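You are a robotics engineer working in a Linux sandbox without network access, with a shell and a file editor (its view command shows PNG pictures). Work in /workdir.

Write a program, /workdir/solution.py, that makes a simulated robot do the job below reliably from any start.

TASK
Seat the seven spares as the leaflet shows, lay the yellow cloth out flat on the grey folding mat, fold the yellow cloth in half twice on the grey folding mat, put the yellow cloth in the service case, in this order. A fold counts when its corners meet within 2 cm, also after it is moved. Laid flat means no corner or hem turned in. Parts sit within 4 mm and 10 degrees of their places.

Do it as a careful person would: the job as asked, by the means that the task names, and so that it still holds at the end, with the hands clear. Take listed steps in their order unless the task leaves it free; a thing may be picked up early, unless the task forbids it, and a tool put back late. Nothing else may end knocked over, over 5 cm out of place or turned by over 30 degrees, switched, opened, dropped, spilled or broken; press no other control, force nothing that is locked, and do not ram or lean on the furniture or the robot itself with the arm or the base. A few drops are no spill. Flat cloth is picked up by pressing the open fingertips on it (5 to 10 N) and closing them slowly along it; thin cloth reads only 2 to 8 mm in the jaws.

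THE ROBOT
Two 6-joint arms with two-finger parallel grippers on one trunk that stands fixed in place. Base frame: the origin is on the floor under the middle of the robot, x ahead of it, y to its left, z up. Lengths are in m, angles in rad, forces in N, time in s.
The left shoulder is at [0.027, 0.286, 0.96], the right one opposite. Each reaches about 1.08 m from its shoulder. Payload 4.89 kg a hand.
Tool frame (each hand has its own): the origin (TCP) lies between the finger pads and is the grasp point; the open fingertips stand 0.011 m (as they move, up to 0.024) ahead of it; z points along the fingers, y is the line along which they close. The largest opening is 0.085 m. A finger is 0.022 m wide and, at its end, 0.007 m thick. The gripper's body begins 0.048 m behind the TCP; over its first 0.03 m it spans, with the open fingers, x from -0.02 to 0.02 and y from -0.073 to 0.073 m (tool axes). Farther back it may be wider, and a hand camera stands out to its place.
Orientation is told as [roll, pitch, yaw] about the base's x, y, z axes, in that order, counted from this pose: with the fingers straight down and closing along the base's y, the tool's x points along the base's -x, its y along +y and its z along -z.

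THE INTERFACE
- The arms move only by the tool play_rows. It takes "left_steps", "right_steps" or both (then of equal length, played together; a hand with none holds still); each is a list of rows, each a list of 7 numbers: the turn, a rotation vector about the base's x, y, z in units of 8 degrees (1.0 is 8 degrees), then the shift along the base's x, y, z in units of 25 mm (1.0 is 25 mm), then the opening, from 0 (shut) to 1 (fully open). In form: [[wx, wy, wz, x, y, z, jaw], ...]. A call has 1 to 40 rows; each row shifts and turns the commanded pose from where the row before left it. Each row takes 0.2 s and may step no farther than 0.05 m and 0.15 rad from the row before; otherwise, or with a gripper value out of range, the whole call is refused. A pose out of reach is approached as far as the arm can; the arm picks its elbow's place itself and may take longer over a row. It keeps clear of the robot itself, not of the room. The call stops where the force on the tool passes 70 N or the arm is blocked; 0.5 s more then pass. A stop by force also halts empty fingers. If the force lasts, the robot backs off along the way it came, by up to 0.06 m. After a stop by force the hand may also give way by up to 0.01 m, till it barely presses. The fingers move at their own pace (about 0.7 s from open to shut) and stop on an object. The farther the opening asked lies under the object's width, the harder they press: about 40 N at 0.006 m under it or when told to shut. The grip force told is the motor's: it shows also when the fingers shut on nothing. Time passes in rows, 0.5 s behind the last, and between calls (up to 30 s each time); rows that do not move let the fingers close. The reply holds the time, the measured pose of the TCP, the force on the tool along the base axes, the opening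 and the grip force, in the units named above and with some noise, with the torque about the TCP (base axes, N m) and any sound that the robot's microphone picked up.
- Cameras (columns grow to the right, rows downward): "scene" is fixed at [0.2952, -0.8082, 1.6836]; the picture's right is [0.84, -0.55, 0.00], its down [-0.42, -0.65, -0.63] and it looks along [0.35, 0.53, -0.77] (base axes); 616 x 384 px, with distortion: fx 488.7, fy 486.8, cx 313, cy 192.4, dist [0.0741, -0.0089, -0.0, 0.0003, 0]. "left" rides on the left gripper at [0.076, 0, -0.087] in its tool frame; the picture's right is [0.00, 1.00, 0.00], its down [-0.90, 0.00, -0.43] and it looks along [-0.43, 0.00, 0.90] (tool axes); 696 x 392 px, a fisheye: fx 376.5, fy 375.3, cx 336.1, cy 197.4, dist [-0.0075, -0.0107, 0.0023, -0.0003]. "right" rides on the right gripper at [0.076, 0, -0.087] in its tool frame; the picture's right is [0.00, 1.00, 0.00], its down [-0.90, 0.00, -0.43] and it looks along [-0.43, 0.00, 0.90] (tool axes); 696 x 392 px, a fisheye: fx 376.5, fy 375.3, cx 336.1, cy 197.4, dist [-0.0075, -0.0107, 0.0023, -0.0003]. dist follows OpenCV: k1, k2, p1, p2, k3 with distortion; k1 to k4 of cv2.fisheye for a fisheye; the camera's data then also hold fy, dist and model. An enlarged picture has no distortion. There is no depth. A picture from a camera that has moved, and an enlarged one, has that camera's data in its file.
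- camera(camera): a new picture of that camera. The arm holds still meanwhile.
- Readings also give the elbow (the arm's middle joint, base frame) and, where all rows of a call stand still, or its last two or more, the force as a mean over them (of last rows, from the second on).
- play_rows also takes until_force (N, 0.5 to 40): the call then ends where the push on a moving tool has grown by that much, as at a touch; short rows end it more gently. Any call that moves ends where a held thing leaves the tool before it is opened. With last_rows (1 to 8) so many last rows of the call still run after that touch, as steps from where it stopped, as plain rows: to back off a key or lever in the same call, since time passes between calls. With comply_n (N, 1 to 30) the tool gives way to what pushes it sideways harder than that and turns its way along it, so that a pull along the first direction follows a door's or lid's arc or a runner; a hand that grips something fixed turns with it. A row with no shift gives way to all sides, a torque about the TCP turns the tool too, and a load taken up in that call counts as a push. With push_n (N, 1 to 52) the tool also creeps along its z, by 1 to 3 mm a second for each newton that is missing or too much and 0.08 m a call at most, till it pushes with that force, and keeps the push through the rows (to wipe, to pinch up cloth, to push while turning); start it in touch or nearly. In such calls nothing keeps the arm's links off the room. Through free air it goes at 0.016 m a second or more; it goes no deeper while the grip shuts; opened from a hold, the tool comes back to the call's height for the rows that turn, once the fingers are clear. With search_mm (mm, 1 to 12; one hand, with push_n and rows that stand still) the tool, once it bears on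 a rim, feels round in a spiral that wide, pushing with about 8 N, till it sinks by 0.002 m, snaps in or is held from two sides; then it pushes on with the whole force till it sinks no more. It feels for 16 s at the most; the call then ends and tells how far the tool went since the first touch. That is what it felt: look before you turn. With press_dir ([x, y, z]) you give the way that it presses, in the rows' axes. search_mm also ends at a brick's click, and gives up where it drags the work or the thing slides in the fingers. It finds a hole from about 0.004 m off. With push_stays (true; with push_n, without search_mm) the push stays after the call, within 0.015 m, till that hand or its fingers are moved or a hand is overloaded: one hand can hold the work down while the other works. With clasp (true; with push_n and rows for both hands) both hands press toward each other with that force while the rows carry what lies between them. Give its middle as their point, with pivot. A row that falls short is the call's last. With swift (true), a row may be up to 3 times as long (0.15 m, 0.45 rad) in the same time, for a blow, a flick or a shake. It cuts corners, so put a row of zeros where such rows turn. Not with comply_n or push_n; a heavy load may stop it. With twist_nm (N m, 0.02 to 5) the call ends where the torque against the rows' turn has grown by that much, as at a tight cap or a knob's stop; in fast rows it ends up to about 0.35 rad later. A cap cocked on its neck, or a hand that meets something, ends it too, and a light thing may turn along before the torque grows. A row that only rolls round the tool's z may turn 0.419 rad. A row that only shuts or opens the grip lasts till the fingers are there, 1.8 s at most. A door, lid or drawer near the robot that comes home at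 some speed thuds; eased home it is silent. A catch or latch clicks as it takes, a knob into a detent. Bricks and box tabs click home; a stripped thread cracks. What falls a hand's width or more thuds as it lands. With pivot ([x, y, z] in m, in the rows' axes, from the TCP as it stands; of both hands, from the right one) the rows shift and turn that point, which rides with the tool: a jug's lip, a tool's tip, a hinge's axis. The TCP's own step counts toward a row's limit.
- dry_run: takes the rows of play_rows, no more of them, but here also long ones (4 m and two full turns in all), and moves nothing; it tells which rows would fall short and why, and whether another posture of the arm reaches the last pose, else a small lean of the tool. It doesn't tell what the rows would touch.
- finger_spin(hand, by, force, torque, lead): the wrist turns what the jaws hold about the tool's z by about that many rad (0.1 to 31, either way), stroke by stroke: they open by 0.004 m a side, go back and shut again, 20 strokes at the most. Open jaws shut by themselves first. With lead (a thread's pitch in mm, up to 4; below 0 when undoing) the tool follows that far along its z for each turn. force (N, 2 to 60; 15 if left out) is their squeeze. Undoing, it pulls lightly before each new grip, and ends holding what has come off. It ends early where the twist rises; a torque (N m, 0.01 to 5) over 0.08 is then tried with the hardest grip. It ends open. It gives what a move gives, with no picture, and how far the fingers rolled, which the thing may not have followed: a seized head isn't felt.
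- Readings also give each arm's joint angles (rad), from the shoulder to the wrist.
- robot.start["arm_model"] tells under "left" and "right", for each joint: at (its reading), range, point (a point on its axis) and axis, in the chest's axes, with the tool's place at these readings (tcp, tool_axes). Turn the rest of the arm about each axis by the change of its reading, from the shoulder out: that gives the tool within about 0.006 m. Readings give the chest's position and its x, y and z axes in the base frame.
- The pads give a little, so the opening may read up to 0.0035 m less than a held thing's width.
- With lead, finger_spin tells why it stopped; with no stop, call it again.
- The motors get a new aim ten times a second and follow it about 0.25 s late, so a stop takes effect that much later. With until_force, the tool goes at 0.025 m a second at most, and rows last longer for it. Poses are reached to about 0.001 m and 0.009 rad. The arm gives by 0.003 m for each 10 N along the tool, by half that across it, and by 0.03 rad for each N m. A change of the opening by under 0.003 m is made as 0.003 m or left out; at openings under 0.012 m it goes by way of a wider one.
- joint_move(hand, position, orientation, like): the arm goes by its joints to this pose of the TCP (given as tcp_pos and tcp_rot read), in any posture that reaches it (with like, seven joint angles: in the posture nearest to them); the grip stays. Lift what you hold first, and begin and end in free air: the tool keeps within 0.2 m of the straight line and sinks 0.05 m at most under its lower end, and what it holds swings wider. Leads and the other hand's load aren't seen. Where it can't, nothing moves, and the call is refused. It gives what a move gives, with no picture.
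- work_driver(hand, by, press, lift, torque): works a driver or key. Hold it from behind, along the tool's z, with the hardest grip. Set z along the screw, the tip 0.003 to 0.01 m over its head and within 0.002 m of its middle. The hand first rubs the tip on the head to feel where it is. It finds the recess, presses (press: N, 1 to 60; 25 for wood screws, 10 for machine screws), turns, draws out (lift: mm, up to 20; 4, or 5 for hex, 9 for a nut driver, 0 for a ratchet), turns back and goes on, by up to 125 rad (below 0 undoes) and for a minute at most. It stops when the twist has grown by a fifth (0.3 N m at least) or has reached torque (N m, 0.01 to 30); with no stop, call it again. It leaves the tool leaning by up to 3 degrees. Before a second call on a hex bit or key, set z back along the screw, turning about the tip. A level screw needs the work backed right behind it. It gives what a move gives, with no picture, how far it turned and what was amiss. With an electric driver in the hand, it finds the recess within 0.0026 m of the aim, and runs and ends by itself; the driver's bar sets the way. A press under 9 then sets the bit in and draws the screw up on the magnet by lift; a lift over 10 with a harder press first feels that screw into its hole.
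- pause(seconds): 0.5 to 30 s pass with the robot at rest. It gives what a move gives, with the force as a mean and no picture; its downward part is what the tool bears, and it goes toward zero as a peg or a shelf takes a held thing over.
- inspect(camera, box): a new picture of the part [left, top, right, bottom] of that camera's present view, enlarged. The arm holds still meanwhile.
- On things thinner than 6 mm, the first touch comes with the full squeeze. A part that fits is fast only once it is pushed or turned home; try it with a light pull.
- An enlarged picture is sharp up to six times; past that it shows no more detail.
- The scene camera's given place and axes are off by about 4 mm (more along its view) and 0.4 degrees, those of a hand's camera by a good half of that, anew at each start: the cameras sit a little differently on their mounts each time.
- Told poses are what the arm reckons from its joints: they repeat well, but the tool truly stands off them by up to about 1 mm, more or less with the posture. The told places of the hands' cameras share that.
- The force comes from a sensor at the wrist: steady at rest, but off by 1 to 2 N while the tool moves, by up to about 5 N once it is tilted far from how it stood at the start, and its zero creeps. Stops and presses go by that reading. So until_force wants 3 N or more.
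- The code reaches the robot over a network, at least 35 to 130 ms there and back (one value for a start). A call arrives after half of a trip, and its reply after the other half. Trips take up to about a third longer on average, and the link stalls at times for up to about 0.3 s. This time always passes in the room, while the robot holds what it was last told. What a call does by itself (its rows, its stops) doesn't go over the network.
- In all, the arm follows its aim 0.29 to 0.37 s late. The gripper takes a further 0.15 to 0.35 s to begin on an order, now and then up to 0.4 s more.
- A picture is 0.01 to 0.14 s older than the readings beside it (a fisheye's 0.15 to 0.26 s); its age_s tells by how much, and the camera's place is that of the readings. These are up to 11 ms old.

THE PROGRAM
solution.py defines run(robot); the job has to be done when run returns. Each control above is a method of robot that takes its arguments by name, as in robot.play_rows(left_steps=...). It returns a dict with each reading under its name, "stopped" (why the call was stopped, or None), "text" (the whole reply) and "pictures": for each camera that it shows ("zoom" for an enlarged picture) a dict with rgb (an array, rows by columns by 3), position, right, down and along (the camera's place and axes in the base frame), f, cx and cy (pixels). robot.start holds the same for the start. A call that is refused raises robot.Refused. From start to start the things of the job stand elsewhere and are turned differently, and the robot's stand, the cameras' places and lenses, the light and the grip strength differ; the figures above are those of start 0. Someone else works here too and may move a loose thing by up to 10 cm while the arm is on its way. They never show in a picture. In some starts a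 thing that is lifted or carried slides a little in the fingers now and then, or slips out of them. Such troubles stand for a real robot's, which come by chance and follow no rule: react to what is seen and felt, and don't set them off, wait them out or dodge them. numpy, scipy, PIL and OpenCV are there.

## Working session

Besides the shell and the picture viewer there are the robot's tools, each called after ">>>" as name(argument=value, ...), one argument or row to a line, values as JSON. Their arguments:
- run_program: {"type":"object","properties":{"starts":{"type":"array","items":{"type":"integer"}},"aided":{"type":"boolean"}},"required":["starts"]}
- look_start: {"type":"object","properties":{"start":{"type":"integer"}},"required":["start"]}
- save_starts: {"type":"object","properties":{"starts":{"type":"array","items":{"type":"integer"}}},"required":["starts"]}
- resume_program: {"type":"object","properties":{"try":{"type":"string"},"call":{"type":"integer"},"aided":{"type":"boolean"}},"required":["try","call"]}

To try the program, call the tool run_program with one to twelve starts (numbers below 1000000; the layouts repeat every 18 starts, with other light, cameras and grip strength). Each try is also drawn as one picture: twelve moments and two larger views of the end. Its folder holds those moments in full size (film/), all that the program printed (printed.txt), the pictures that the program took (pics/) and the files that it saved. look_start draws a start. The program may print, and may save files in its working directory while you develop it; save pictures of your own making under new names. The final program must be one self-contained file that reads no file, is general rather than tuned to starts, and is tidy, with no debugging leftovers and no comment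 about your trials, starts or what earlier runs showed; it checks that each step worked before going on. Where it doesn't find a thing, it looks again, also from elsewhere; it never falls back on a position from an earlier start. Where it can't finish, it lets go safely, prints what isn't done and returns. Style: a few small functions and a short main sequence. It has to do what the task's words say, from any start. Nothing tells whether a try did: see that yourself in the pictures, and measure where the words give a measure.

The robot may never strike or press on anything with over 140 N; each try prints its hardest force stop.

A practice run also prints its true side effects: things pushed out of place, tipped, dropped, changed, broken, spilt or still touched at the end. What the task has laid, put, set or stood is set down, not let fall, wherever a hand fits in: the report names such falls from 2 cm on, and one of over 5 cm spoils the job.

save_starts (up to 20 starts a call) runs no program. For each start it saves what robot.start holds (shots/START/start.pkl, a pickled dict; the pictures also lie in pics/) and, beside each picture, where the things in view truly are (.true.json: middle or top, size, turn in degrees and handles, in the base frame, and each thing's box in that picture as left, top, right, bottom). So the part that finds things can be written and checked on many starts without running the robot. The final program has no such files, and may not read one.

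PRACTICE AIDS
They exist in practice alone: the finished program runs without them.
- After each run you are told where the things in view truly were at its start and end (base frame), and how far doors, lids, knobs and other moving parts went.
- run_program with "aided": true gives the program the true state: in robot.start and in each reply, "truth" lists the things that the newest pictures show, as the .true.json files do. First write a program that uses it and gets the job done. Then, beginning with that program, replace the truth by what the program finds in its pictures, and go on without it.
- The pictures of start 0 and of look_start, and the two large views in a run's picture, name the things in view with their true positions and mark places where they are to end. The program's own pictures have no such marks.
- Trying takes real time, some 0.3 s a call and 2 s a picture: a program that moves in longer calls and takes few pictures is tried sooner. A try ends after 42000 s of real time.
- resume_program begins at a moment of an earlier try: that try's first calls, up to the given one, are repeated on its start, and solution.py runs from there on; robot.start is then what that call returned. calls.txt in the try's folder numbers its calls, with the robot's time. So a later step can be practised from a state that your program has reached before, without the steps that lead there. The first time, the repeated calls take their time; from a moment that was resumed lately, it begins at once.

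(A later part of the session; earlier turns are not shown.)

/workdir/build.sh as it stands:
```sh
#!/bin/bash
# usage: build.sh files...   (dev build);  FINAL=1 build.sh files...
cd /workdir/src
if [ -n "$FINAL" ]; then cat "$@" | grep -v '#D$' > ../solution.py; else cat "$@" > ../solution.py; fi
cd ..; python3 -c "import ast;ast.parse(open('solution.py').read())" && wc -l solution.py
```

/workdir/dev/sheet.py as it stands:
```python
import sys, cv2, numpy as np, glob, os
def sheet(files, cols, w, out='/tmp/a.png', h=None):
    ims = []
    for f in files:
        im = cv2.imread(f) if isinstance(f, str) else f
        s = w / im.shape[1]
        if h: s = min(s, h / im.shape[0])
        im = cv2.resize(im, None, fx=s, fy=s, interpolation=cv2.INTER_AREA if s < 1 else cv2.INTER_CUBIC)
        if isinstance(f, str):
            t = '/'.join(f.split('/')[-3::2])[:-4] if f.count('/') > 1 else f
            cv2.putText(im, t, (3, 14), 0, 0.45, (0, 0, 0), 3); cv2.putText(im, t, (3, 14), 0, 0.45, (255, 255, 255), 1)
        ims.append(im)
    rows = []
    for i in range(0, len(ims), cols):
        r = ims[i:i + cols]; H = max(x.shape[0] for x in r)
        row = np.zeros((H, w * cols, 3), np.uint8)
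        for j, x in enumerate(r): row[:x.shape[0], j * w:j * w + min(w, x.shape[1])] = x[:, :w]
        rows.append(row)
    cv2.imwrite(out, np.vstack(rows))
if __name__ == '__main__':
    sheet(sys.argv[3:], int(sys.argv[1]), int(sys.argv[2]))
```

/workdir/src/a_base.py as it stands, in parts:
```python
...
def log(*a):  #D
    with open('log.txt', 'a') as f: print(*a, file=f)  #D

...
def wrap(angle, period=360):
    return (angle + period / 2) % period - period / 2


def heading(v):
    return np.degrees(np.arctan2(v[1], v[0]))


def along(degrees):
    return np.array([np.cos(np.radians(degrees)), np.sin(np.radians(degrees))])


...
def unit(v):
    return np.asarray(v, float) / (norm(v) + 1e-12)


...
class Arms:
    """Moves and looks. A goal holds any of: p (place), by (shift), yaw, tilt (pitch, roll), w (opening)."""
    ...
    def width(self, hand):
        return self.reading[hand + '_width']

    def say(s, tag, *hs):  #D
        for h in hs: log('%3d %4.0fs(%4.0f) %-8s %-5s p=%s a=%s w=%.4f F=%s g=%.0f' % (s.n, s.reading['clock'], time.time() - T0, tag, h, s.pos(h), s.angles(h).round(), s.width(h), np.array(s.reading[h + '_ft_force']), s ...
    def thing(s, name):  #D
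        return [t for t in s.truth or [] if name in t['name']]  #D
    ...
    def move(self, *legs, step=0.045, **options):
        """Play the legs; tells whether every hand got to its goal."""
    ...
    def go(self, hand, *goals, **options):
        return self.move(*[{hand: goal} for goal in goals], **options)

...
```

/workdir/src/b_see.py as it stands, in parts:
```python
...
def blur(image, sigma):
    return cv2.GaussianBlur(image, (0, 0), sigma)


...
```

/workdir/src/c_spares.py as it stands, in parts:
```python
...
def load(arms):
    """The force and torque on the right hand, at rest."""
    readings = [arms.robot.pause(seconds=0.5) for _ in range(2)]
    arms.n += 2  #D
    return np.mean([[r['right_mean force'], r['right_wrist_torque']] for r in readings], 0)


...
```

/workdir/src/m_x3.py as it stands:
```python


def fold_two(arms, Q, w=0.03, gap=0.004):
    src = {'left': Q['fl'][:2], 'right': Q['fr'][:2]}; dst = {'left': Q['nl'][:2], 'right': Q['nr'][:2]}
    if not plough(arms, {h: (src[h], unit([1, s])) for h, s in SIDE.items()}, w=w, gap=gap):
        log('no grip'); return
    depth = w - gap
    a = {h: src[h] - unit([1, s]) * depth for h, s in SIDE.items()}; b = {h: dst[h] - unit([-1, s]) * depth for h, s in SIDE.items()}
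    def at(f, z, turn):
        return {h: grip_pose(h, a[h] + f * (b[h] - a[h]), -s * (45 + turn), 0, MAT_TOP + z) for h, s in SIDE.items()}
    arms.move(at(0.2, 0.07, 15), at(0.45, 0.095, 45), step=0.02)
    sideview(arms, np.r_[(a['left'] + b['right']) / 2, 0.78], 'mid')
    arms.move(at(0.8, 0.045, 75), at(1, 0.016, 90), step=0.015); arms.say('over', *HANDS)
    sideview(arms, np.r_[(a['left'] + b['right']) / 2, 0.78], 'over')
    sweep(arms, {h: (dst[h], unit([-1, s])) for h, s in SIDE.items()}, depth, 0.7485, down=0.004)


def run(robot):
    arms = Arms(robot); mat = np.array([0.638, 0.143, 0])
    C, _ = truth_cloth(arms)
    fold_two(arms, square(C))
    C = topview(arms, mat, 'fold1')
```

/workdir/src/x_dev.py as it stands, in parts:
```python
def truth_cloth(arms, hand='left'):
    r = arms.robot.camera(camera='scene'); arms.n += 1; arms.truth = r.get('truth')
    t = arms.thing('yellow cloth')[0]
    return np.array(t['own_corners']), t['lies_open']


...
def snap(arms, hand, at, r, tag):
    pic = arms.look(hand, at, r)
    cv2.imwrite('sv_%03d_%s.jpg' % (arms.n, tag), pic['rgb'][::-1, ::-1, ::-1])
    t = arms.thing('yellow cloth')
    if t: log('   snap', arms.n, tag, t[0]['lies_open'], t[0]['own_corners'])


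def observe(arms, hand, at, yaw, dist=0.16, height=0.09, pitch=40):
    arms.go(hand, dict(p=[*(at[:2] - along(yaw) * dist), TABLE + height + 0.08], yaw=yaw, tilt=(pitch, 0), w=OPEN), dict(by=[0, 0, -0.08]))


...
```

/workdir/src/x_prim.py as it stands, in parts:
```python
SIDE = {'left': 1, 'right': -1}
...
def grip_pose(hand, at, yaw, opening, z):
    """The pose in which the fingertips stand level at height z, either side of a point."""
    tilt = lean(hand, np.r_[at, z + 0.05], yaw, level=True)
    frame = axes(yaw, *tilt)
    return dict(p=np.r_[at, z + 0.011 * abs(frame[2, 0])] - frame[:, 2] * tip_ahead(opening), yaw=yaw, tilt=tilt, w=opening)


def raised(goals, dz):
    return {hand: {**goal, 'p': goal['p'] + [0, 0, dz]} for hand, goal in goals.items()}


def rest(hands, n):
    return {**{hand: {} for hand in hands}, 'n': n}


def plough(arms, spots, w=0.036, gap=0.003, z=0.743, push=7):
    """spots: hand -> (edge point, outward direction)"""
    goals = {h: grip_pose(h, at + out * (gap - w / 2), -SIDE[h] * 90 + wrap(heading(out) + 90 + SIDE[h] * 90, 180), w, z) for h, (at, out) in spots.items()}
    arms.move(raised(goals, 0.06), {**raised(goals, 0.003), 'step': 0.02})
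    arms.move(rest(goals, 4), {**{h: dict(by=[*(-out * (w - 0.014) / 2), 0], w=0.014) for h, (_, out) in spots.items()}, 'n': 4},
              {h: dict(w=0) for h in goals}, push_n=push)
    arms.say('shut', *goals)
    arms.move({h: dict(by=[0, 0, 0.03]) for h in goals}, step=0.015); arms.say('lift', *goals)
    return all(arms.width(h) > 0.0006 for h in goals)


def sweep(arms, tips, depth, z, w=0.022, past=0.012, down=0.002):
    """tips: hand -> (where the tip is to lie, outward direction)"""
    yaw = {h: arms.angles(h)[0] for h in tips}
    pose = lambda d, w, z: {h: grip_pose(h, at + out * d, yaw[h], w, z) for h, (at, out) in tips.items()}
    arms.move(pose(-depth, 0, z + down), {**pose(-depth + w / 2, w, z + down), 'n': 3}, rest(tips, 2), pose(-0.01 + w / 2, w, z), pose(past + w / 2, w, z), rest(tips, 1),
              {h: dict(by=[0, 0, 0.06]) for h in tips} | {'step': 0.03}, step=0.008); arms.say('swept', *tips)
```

```bash
cd /workdir; R=$(ls -d runs/* | tail -1); grep -v snap $R/log.txt; python3 dev/sheet.py 5 360 $R/sv_*.jpg
```

```text
  8  241s(  13) press    right p=[0.7687 0.0207 0.7678] a=[45.  0.  0.] w=0.0303 F=[-2.1 -1.3  8.1] g=1
   T [0.01, 0.08, 0.05]
 11  244s(  21) half     right p=[0.7638 0.0255 0.7686] a=[45.  0.  0.] w=0.0136 F=[ 0.5 -0.8  6.5] g=0
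 14  250s(  37) shut     right p=[0.7629 0.0272 0.7682] a=[45.  0.  0.] w=0.0007 F=[-0.2  0.4  7.3] g=1
 17  253s(  43) lift     right p=[0.7631 0.0266 0.7947] a=[45.  0.  0.] w=0.0003 F=[ 0.2 -0.4  0.7] g=0
 27  264s(  59) press    right p=[0.7647 0.0236 0.7671] a=[45.  0.  4.] w=0.0303 F=[-1.4 -1.4  7.5] g=0
   T [-0.11, -0.13, 0.02]
 30  267s(  68) half     right p=[0.7602 0.0279 0.7676] a=[45.  0.  4.] w=0.0136 F=[ 4.  -3.   6.3] g=2
 33  270s(  82) shut     right p=[0.7583 0.0305 0.7679] a=[45. -0.  4.] w=0.0017 F=[-2.5  2.2  6.2] g=38
 36  272s(  93) lift     right p=[0.758  0.0292 0.7942] a=[45. -0.  4.] w=0.0017 F=[-0.3  0.4 -0.2] g=38
 47  289s( 116) press    right p=[0.516  0.0228 0.7672] a=[135.   0.  -4.] w=0.0309 F=[-2.4 -3.2  7.6] g=3
   T [-0.11, 0.19, 0.04]
 50  292s( 124) half     right p=[0.5204 0.0277 0.7674] a=[135.  -0.  -4.] w=0.0136 F=[-3.9 -5.1  7.7] g=2
 53  295s( 135) shut     right p=[0.5221 0.0297 0.7676] a=[135.  -0.  -4.] w=0.0024 F=[0.4 0.9 7.9] g=38
 56  297s( 145) lift     right p=[0.5212 0.0282 0.7946] a=[135.  -0.  -4.] w=0.0024 F=[-0.4  0.8  0.2] g=38
```

View /tmp/a.png

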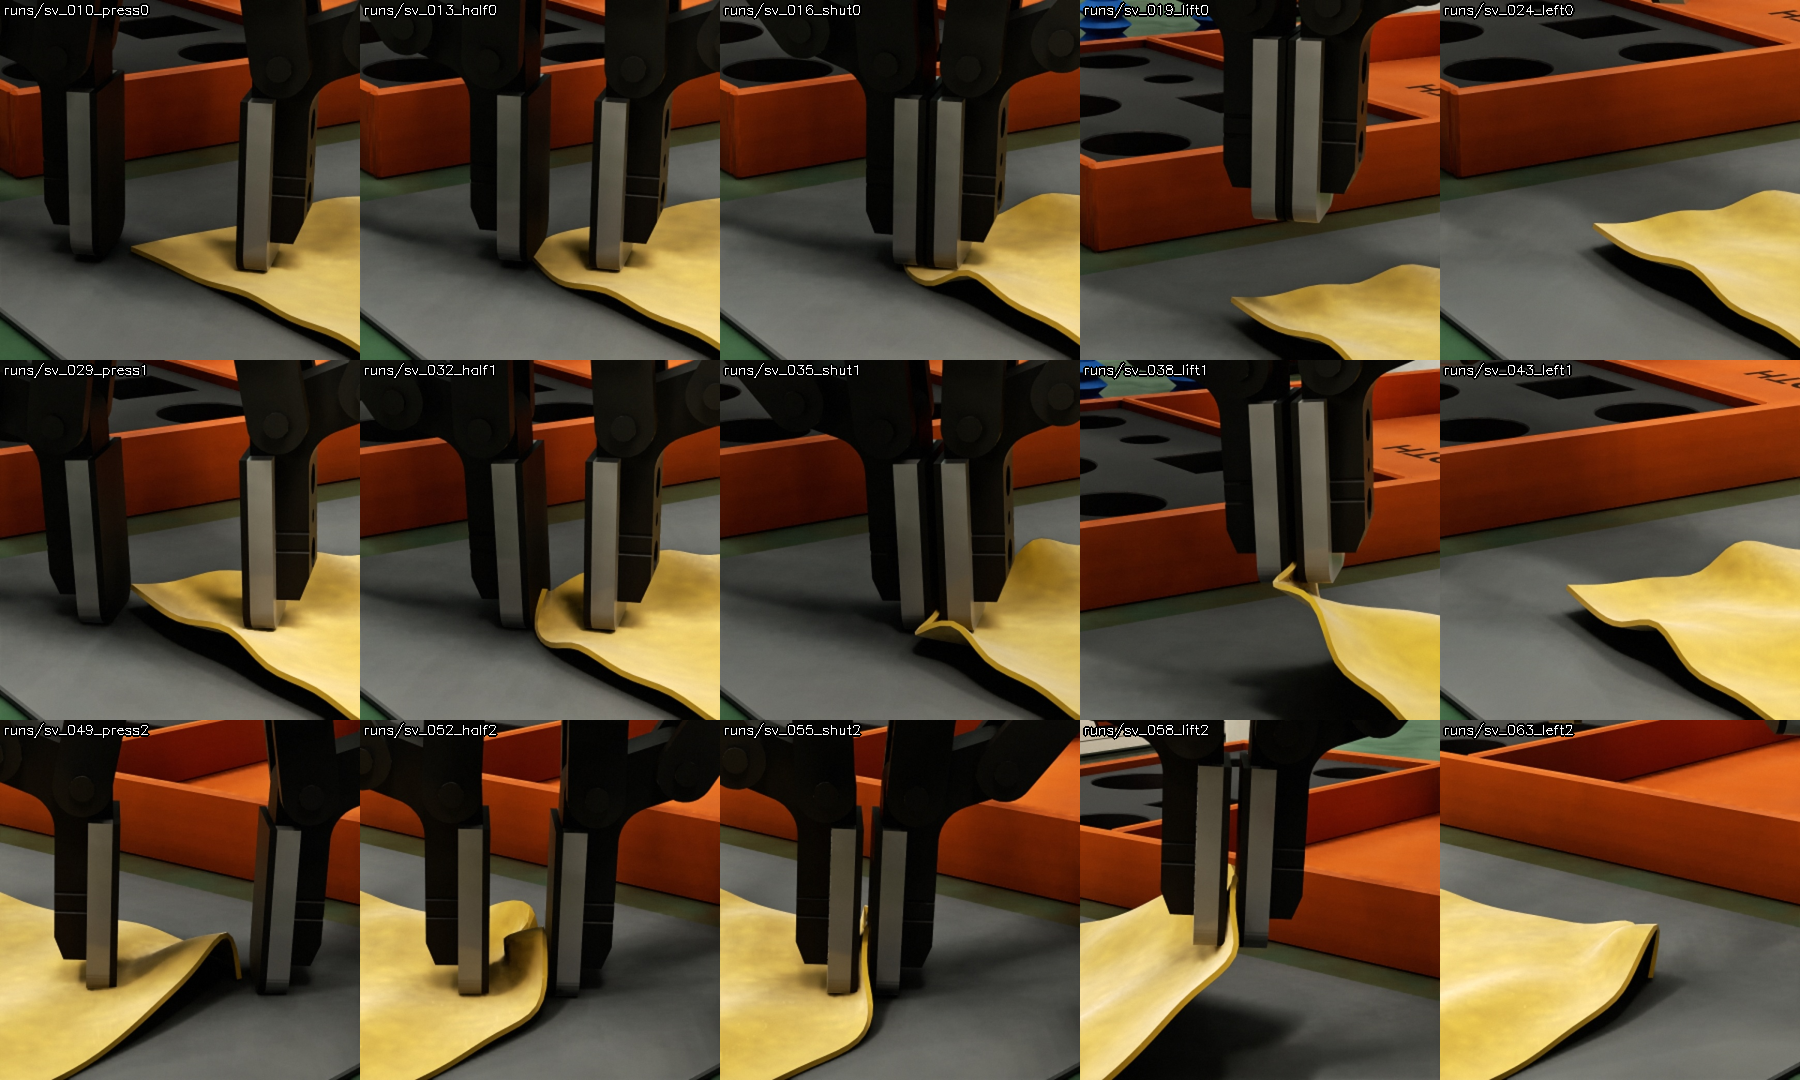

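```bash
cd /workdir; python3 - <<'E'
s=open('src/x_prim.py').read()
a=s.index('def plough'); b=s.index('def sweep')
s=s[:a]+'''def plough(arms, spots, w=0.042, gap=0.003, z=0.743, push=7, roll=1.5, tries=3, least=0.0009):
    """spots: hand -> (edge point, outward direction[, yaw])"""
    for k in range(tries):
        goals = {}
        for h, (at, out, *yaw) in spots.items():
            yaw = yaw[0] if yaw else -SIDE[h] * 90 + wrap(heading(out) + 90 + SIDE[h] * 90, 180)
            goals[h] = g = grip_pose(h, at + out * (gap - w / 2), yaw, w, z)
            g['tilt'] = g['tilt'] - [0, roll * np.sign(along(yaw + 90) @ out)]
        arms.move(raised(goals, 0.06 if k == 0 else 0.02), rest(goals, 1), {**raised(goals, 0.003), 'step': 0.02})
        arms.move(rest(goals, 4), {**{h: dict(by=[*(-s[1] * (w - 0.014) / 2), 0], w=0.014) for h, s in spots.items()}, 'n': 5},
                  {h: dict(w=0) for h in goals}, push_n=push)
        arms.say('shut', *goals)
        arms.move({h: dict(by=[0, 0, 0.02]) for h in goals}, step=0.015); arms.say('lift', *goals)
        spots = {h: s for h, s in spots.items() if arms.width(h) < least}
        if not spots:
            return True
        arms.move({h: dict(w=0.03) for h in spots})
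    return False


'''+s[b:]
open('src/x_prim.py','w').write(s)
s=open('src/m_x3.py').read()
s=s.replace('w=0.03, gap=0.004','w=0.04, gap=0.003')
open('src/m_x3.py','w').write(s)
E
./build.sh a_base.py b_see.py x_dev.py x_prim.py m_x3.py
```

```text
448 solution.py
```

>>> resume_program(
  try="026_start2",
  call=106,
  aided=true,
)

```text
start 2: the program ran to its end; ended at 262 s after 17 calls; force stops 0; side effects: none; picture: runs/029_start2/film.png
truly, at the start (base frame, m): oil bottle middle [0.721, -0.407, 0.782], turned 119.0 degrees; grease pot middle [0.813, -0.306, 0.762], turned 61.0 degrees; filter cartridge middle [0.666, -0.454, 0.764], turned -89.0 degrees; spare relay middle [0.462, -0.425, 0.762], turned 104.0 degrees; shock absorber middle [0.487, -0.337, 0.77], turned 34.0 degrees; suction cup middle [0.615, -0.368, 0.761], turned 58.0 degrees; suction cup middle [0.552, -0.362, 0.761], turned -19.0 degrees; yellow cloth middle [0.602, 0.429, 0.756], its own corners [[0.614, 0.514, 0.741], [0.58, 0.437, 0.741], [0.576, 0.295, 0.743], [0.517, 0.454, 0.744]], 29% lying open; grey folding mat top [0.638, 0.143, 0.742], turned -90.0 degrees; case top [0.561, -0.15, 0.744], turned -90.0 degrees; service case middle [0.62, -0.15, 0.752], turned -90.0 degrees
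truly, at the end (base frame, m): oil bottle middle [0.721, -0.407, 0.782], turned 119.0 degrees; grease pot middle [0.813, -0.306, 0.762], turned 61.0 degrees; filter cartridge middle [0.666, -0.454, 0.764], turned -89.0 degrees; spare relay middle [0.462, -0.425, 0.762], turned 104.0 degrees; shock absorber middle [0.487, -0.337, 0.77], turned 34.0 degrees; suction cup middle [0.615, -0.368, 0.761], turned 58.0 degrees; suction cup middle [0.552, -0.362, 0.761], turned -19.0 degrees; yellow cloth middle [0.554, 0.15, 0.747], its own corners [[0.499, 0.04, 0.759], [0.487, 0.276, 0.743], [0.49, 0.277, 0.743], [0.515, 0.013, 0.743]], 50% lying open; grey folding mat top [0.638, 0.143, 0.742], turned -90.0 degrees; case top [0.561, -0.15, 0.744], turned -90.0 degrees; service case middle [0.62, -0.15, 0.752], turned -90.0 degrees
```

```bash
cd /workdir; R=$(ls -d runs/* | tail -1); grep -v snap $R/log.txt; python3 dev/sheet.py 4 480 $R/sv_*.jpg; tail -1 $R/calls.txt
```

```text
  5  240s(  42) shut     left  p=[0.738  0.2559 0.7672] a=[-45.   0.  -2.] w=0.0027 F=[-3.3 -3.3  7.2] g=38
  5  240s(  42) shut     right p=[0.7543 0.0349 0.7678] a=[45.  0.  1.] w=0.0048 F=[-0.9  1.9  7.2] g=4
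  6  242s(  52) lift     left  p=[0.7384 0.2572 0.784 ] a=[-45.   0.  -2.] w=0.0027 F=[ 1.2 -1.3 -1.3] g=38
  6  242s(  52) lift     right p=[0.7545 0.0338 0.7843] a=[45.  0.  1.] w=0.0020 F=[-0.1  0.8 -0.4] g=38
   side 9 mid [[[0.651, 0.042, 0.838], [0.636, 0.256, 0.853], [0.491, 0.275, 0.743], [0.512, 0.014, 0.743]]]
 10  248s(  84) over     left  p=[0.5149 0.2517 0.7834] a=[-135.   -0.    0.] w=0.0027 F=[ 2.2 -0.3  0.6] g=38
 10  248s(  85) over     right p=[0.5288 0.0456 0.7822] a=[135.  -0.   0.] w=0.0020 F=[ 0.4 -0.4  1.2] g=37
   side 11 over [[[0.527, 0.047, 0.759], [0.517, 0.254, 0.775], [0.491, 0.275, 0.743], [0.512, 0.014, 0.743]]]
 12  252s(  99) swept    left  p=[0.4725 0.2942 0.8324] a=[-135.   -0.    0.] w=0.0218 F=[ 0.1 -0.4 -0.2] g=0
 12  252s(  99) swept    right p=[0.4869 0.0026 0.8324] a=[135.  -0.  -0.] w=0.0221 F=[ 0.1 -0.1  0.3] g=0
   top 16 fold1 0.5 [[0.499, 0.04, 0.759], [0.487, 0.276, 0.743], [0.49, 0.277, 0.743], [0.515, 0.013, 0.743]] sides [0.035 0.237 0.003 0.265] diag [0.238 0.264]
   side 17 fold1 [[[0.499, 0.04, 0.759], [0.487, 0.276, 0.743], [0.49, 0.277, 0.743], [0.515, 0.013, 0.743]]]
123 261.7 s inspect
```

View /tmp/a.png

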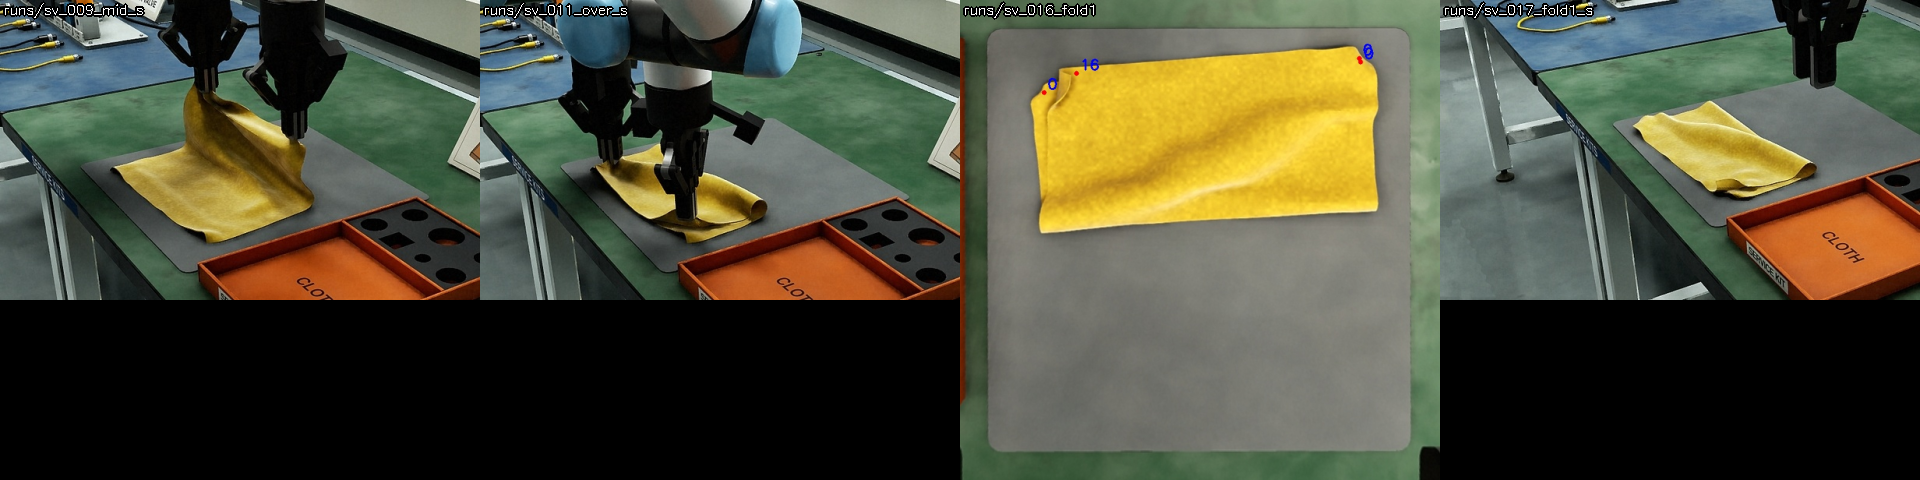

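```bash
cd /workdir; cat > src/m_x5.py <<'E'


def run(robot):
    arms = Arms(robot); h = 'right'
    C, _ = truth_cloth(arms); c = C[0][:2]; out = unit([-1, -1])
    observe(arms, 'left', c, -50, dist=0.17, height=0.09, pitch=40)
    P = np.r_[c + out * 0.005, 0.752]
    snap(arms, 'left', P, 0.04, 'init')
    pose = lambda d, z: grip_pose(h, c + out * d, 135, 0, z)
    arms.go(h, pose(-0.02, 0.80)); arms.go(h, pose(-0.02, 0.749), step=0.01); arms.say('in', h)
    snap(arms, 'left', P, 0.04, 'in')
    for d in (-0.008, 0.004, 0.016):
        arms.go(h, pose(d, 0.749), step=0.004); arms.say('sw', h)
        snap(arms, 'left', P, 0.04, 'sw')
    arms.move({h: {}, 'n': 5}, push_n=10, push_stays=True); arms.say('press', h)
    snap(arms, 'left', P, 0.04, 'press')
    arms.go(h, dict(by=[0, 0, 0.04]), step=0.01)
    snap(arms, 'left', P, 0.04, 'up')
    robot.pause(seconds=5)
    snap(arms, 'left', P, 0.04, 'wait')
    c = np.array(arms.thing('yellow cloth')[0]['own_corners'])[0][:2]
    arms.go(h, pose(-0.012, 0.78)); arms.go(h, pose(-0.012, 0.756), pose(0.0, 0.748), step=0.004)
    arms.move({h: {}, 'n': 25}, push_n=20, push_stays=True); arms.say('press', h)
    snap(arms, 'left', P, 0.04, 'press')
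    arms.go(h, dict(by=[0, 0, 0.04]), step=0.01)
    snap(arms, 'left', P, 0.04, 'up')
E
./build.sh a_base.py b_see.py x_dev.py x_prim.py m_x5.py
```

```text
452 solution.py
```

>>> resume_program(
  try="029_start2",
  call=123,
  aided=true,
)

```text
start 2: the program ran to its end; ended at 307 s after 36 calls; force stops 0; side effects: none; picture: runs/030_start2/film.png
truly, at the start (base frame, m): oil bottle middle [0.721, -0.407, 0.782], turned 119.0 degrees; grease pot middle [0.813, -0.306, 0.762], turned 61.0 degrees; filter cartridge middle [0.666, -0.454, 0.764], turned -89.0 degrees; spare relay middle [0.462, -0.425, 0.762], turned 104.0 degrees; shock absorber middle [0.487, -0.337, 0.77], turned 34.0 degrees; suction cup middle [0.615, -0.368, 0.761], turned 58.0 degrees; suction cup middle [0.552, -0.362, 0.761], turned -19.0 degrees; yellow cloth middle [0.602, 0.429, 0.756], its own corners [[0.614, 0.514, 0.741], [0.58, 0.437, 0.741], [0.576, 0.295, 0.743], [0.517, 0.454, 0.744]], 29% lying open; grey folding mat top [0.638, 0.143, 0.742], turned -90.0 degrees; case top [0.561, -0.15, 0.744], turned -90.0 degrees; service case middle [0.62, -0.15, 0.752], turned -90.0 degrees
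truly, at the end (base frame, m): oil bottle middle [0.721, -0.407, 0.782], turned 119.0 degrees; grease pot middle [0.813, -0.306, 0.762], turned 61.0 degrees; filter cartridge middle [0.666, -0.454, 0.764], turned -89.0 degrees; spare relay middle [0.462, -0.425, 0.762], turned 104.0 degrees; shock absorber middle [0.487, -0.337, 0.77], turned 34.0 degrees; suction cup middle [0.615, -0.368, 0.761], turned 58.0 degrees; suction cup middle [0.552, -0.362, 0.761], turned -19.0 degrees; yellow cloth middle [0.553, 0.149, 0.746], its own corners [[0.487, 0.017, 0.755], [0.487, 0.276, 0.743], [0.49, 0.277, 0.743], [0.517, 0.015, 0.743]], 52% lying open; grey folding mat top [0.638, 0.143, 0.742], turned -90.0 degrees; case top [0.561, -0.15, 0.744], turned -90.0 degrees; service case middle [0.62, -0.15, 0.752], turned -90.0 degrees
```

```bash
cd /workdir; R=$(ls -d runs/* | tail -1); cut -c1-110 $R/log.txt; python3 dev/sheet.py 5 360 $R/sv_*.jpg; tail -1 $R/calls.txt
```

```text
  SHORT 4 left [  0.3897   0.1702   0.83   -50.      40.       0.       0.085 ] [0.3897 0.171  0.882 ] [-49.79
   snap 6 init 0.5 [[0.499, 0.04, 0.759], [0.487, 0.276, 0.743], [0.49, 0.277, 0.743], [0.515, 0.013, 0.743]]
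  8  272s( 109) in       right p=[0.5132 0.0542 0.7738] a=[135.   0.   0.] w=0.0000 F=[-0.2  0.   0.7] g=30
   snap 10 in 0.5 [[0.499, 0.04, 0.759], [0.487, 0.276, 0.743], [0.49, 0.277, 0.743], [0.515, 0.013, 0.743]]
 11  275s( 115) sw       right p=[0.5041 0.0458 0.7739] a=[135.  -0.  -0.] w=0.0000 F=[0.1 0.1 1. ] g=30
   snap 13 sw 0.51 [[0.495, 0.032, 0.758], [0.487, 0.276, 0.743], [0.49, 0.277, 0.743], [0.515, 0.013, 0.743]]
 14  277s( 123) sw       right p=[0.4965 0.0372 0.7729] a=[135.  -0.  -0.] w=0.0000 F=[-0.1  0.8  0.6] g=30
   snap 16 sw 0.51 [[0.494, 0.019, 0.756], [0.487, 0.276, 0.743], [0.49, 0.277, 0.743], [0.515, 0.013, 0.743]]
 17  280s( 132) sw       right p=[0.4878 0.0286 0.7739] a=[135.  -0.   0.] w=0.0000 F=[0.  0.8 0. ] g=30
   snap 19 sw 0.51 [[0.491, 0.014, 0.75], [0.487, 0.276, 0.743], [0.49, 0.277, 0.743], [0.515, 0.013, 0.743]]
 20  283s( 143) press    right p=[0.4876 0.0285 0.7678] a=[135.  -0.   0.] w=0.0000 F=[-1.  -1.3  8.6] g=30
   snap 22 press 0.51 [[0.492, 0.013, 0.743], [0.487, 0.276, 0.743], [0.49, 0.277, 0.743], [0.517, 0.014, 0.74
   snap 25 up 0.52 [[0.488, 0.018, 0.757], [0.487, 0.276, 0.743], [0.49, 0.277, 0.743], [0.517, 0.014, 0.743]]
   snap 27 wait 0.52 [[0.488, 0.018, 0.757], [0.487, 0.276, 0.743], [0.49, 0.277, 0.743], [0.517, 0.014, 0.743
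 30  303s( 186) press    right p=[0.4888 0.018  0.7675] a=[135.  -0.  -0.] w=0.0000 F=[-3.2 -2.9 15.1] g=30
   snap 32 press 0.52 [[0.488, 0.012, 0.742], [0.487, 0.276, 0.743], [0.49, 0.277, 0.743], [0.518, 0.015, 0.74
  SHORT 33 right [  0.4888   0.018    0.8075 135.218   -0.1719  -0.1146   0.    ] [0.4883 0.0175 0.7992] [135.
   snap 35 up 0.52 [[0.487, 0.017, 0.755], [0.487, 0.276, 0.743], [0.49, 0.277, 0.743], [0.517, 0.015, 0.743]]
159 307.2 s inspect
```

View /tmp/a.png

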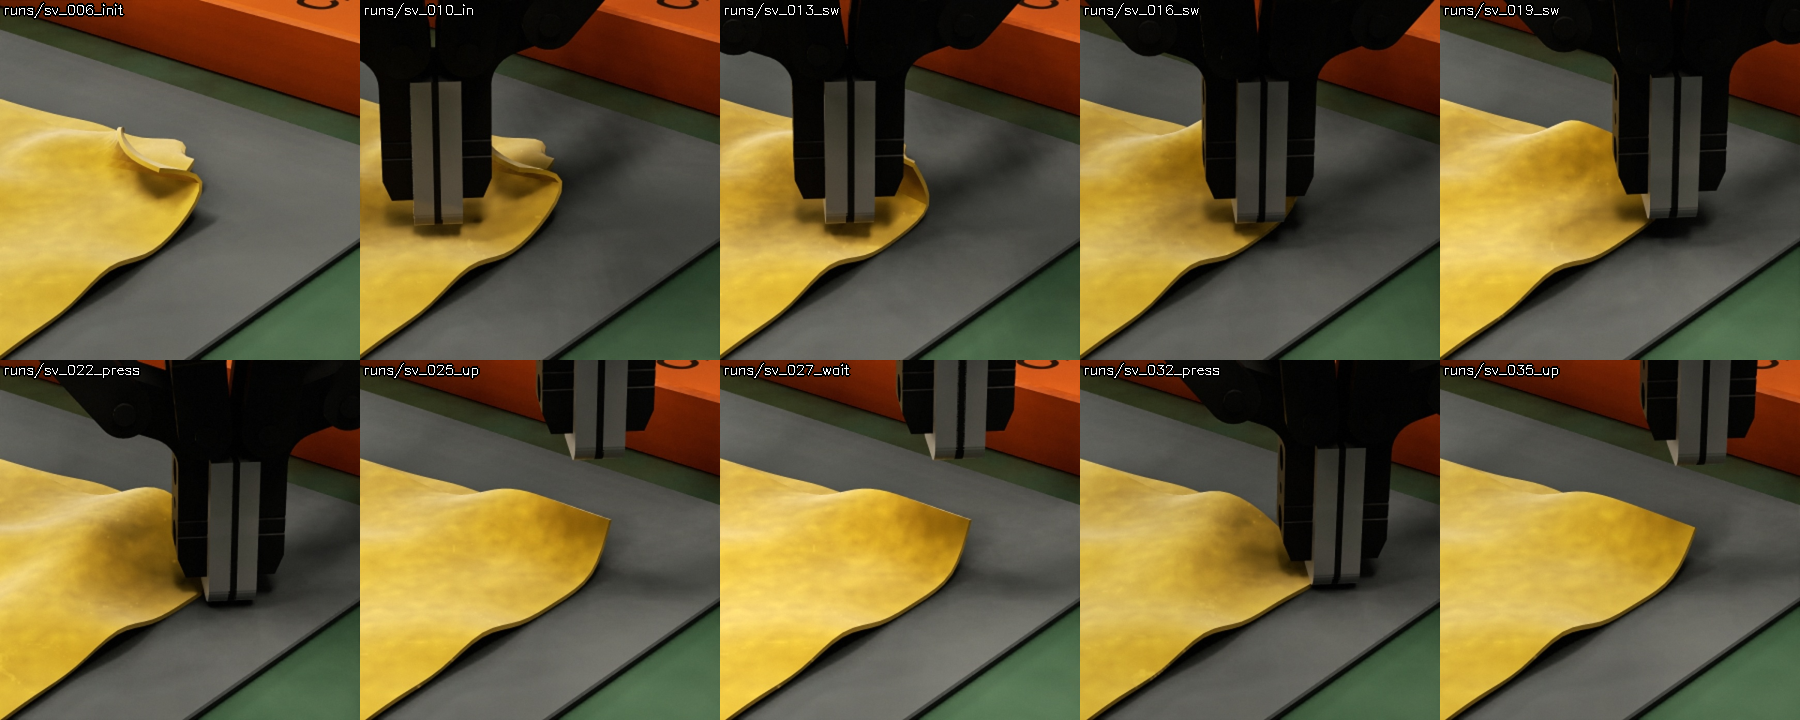

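```bash
cd /workdir; cat > dev/t7.py <<'E'
import glob, pickle, numpy as np, cv2, json
exec(open('src/a_base.py').read()); exec(open('src/b_see.py').read())
for f in sorted(glob.glob('runs/010_*/sv_003_look.pkl'))+sorted(glob.glob('runs/009_*/sv_003*.pkl')):
    pic,tr,at=pickle.load(open(f,'rb'))
    im=pic['rgb'].astype(np.float32); im=blur(im,0.8)
    r,g,b=np.moveaxis(im,-1,0)
    m=((np.minimum(r,g)-b>0.22*(r+10))&(r>0.92*g)&(g>0.68*r)&(r>25)).astype(np.uint8)
    n,lab,st,_=cv2.connectedComponentsWithStats(m); m=(lab==1+st[1:,4].argmax()).astype(np.uint8)
    ins=cv2.erode(m,np.ones((7,7)))>0; ring=(cv2.dilate(m,np.ones((21,21)))>0)&~(cv2.dilate(m,np.ones((7,7)))>0)
    L=np.log(im+12); a=L[...,0]-L[...,1]; bb=L[...,2]-L[...,1]
    q=lambda v:np.percentile(v,[1,50,99]).round(2)
    print(f[5:17],pic['rgb'].shape,'in',q(a[ins]),q(bb[ins]),'ring',q(a[ring]),q(bb[ring]))
E
python3 dev/t7.py
```

```text
010_start1/s (696, 696, 3) in [0.07 0.13 0.23] [-1.46 -1.13 -0.44] ring [-0.52 -0.18 -0.08] [-0.33 -0.05  0.08]
010_start13/ (696, 696, 3) in [0.05 0.12 0.22] [-1.49 -1.28 -0.49] ring [-0.29 -0.23 -0.08] [-0.25 -0.19 -0.03]
010_start15/ (696, 696, 3) in [0.07 0.12 0.22] [-1.51 -1.21 -0.57] ring [-0.46 -0.21 -0.1 ] [-0.35 -0.09  0.03]
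010_start16/ (696, 696, 3) in [0.08 0.15 0.24] [-1.43 -1.26 -0.5 ] ring [-0.35 -0.16 -0.07] [-0.33 -0.12 -0.  ]
010_start17/ (696, 696, 3) in [0.06 0.12 0.25] [-1.6  -1.23 -0.46] ring [-0.29 -0.19 -0.1 ] [-0.23 -0.17 -0.1 ]
010_start2/s (696, 696, 3) in [0.12 0.23 0.32] [-1.55 -1.36 -0.56] ring [-0.23 -0.1   0.34] [-0.6  -0.2  -0.05]
010_start5/s (696, 696, 3) in [0.07 0.12 0.25] [-1.38 -1.16 -0.49] ring [-0.25 -0.14 -0.05] [-0.14 -0.06  0.06]
010_start8/s (696, 696, 3) in [0.09 0.17 0.29] [-1.56 -1.22 -0.54] ring [-0.35 -0.17 -0.04] [-0.27 -0.07  0.08]
```

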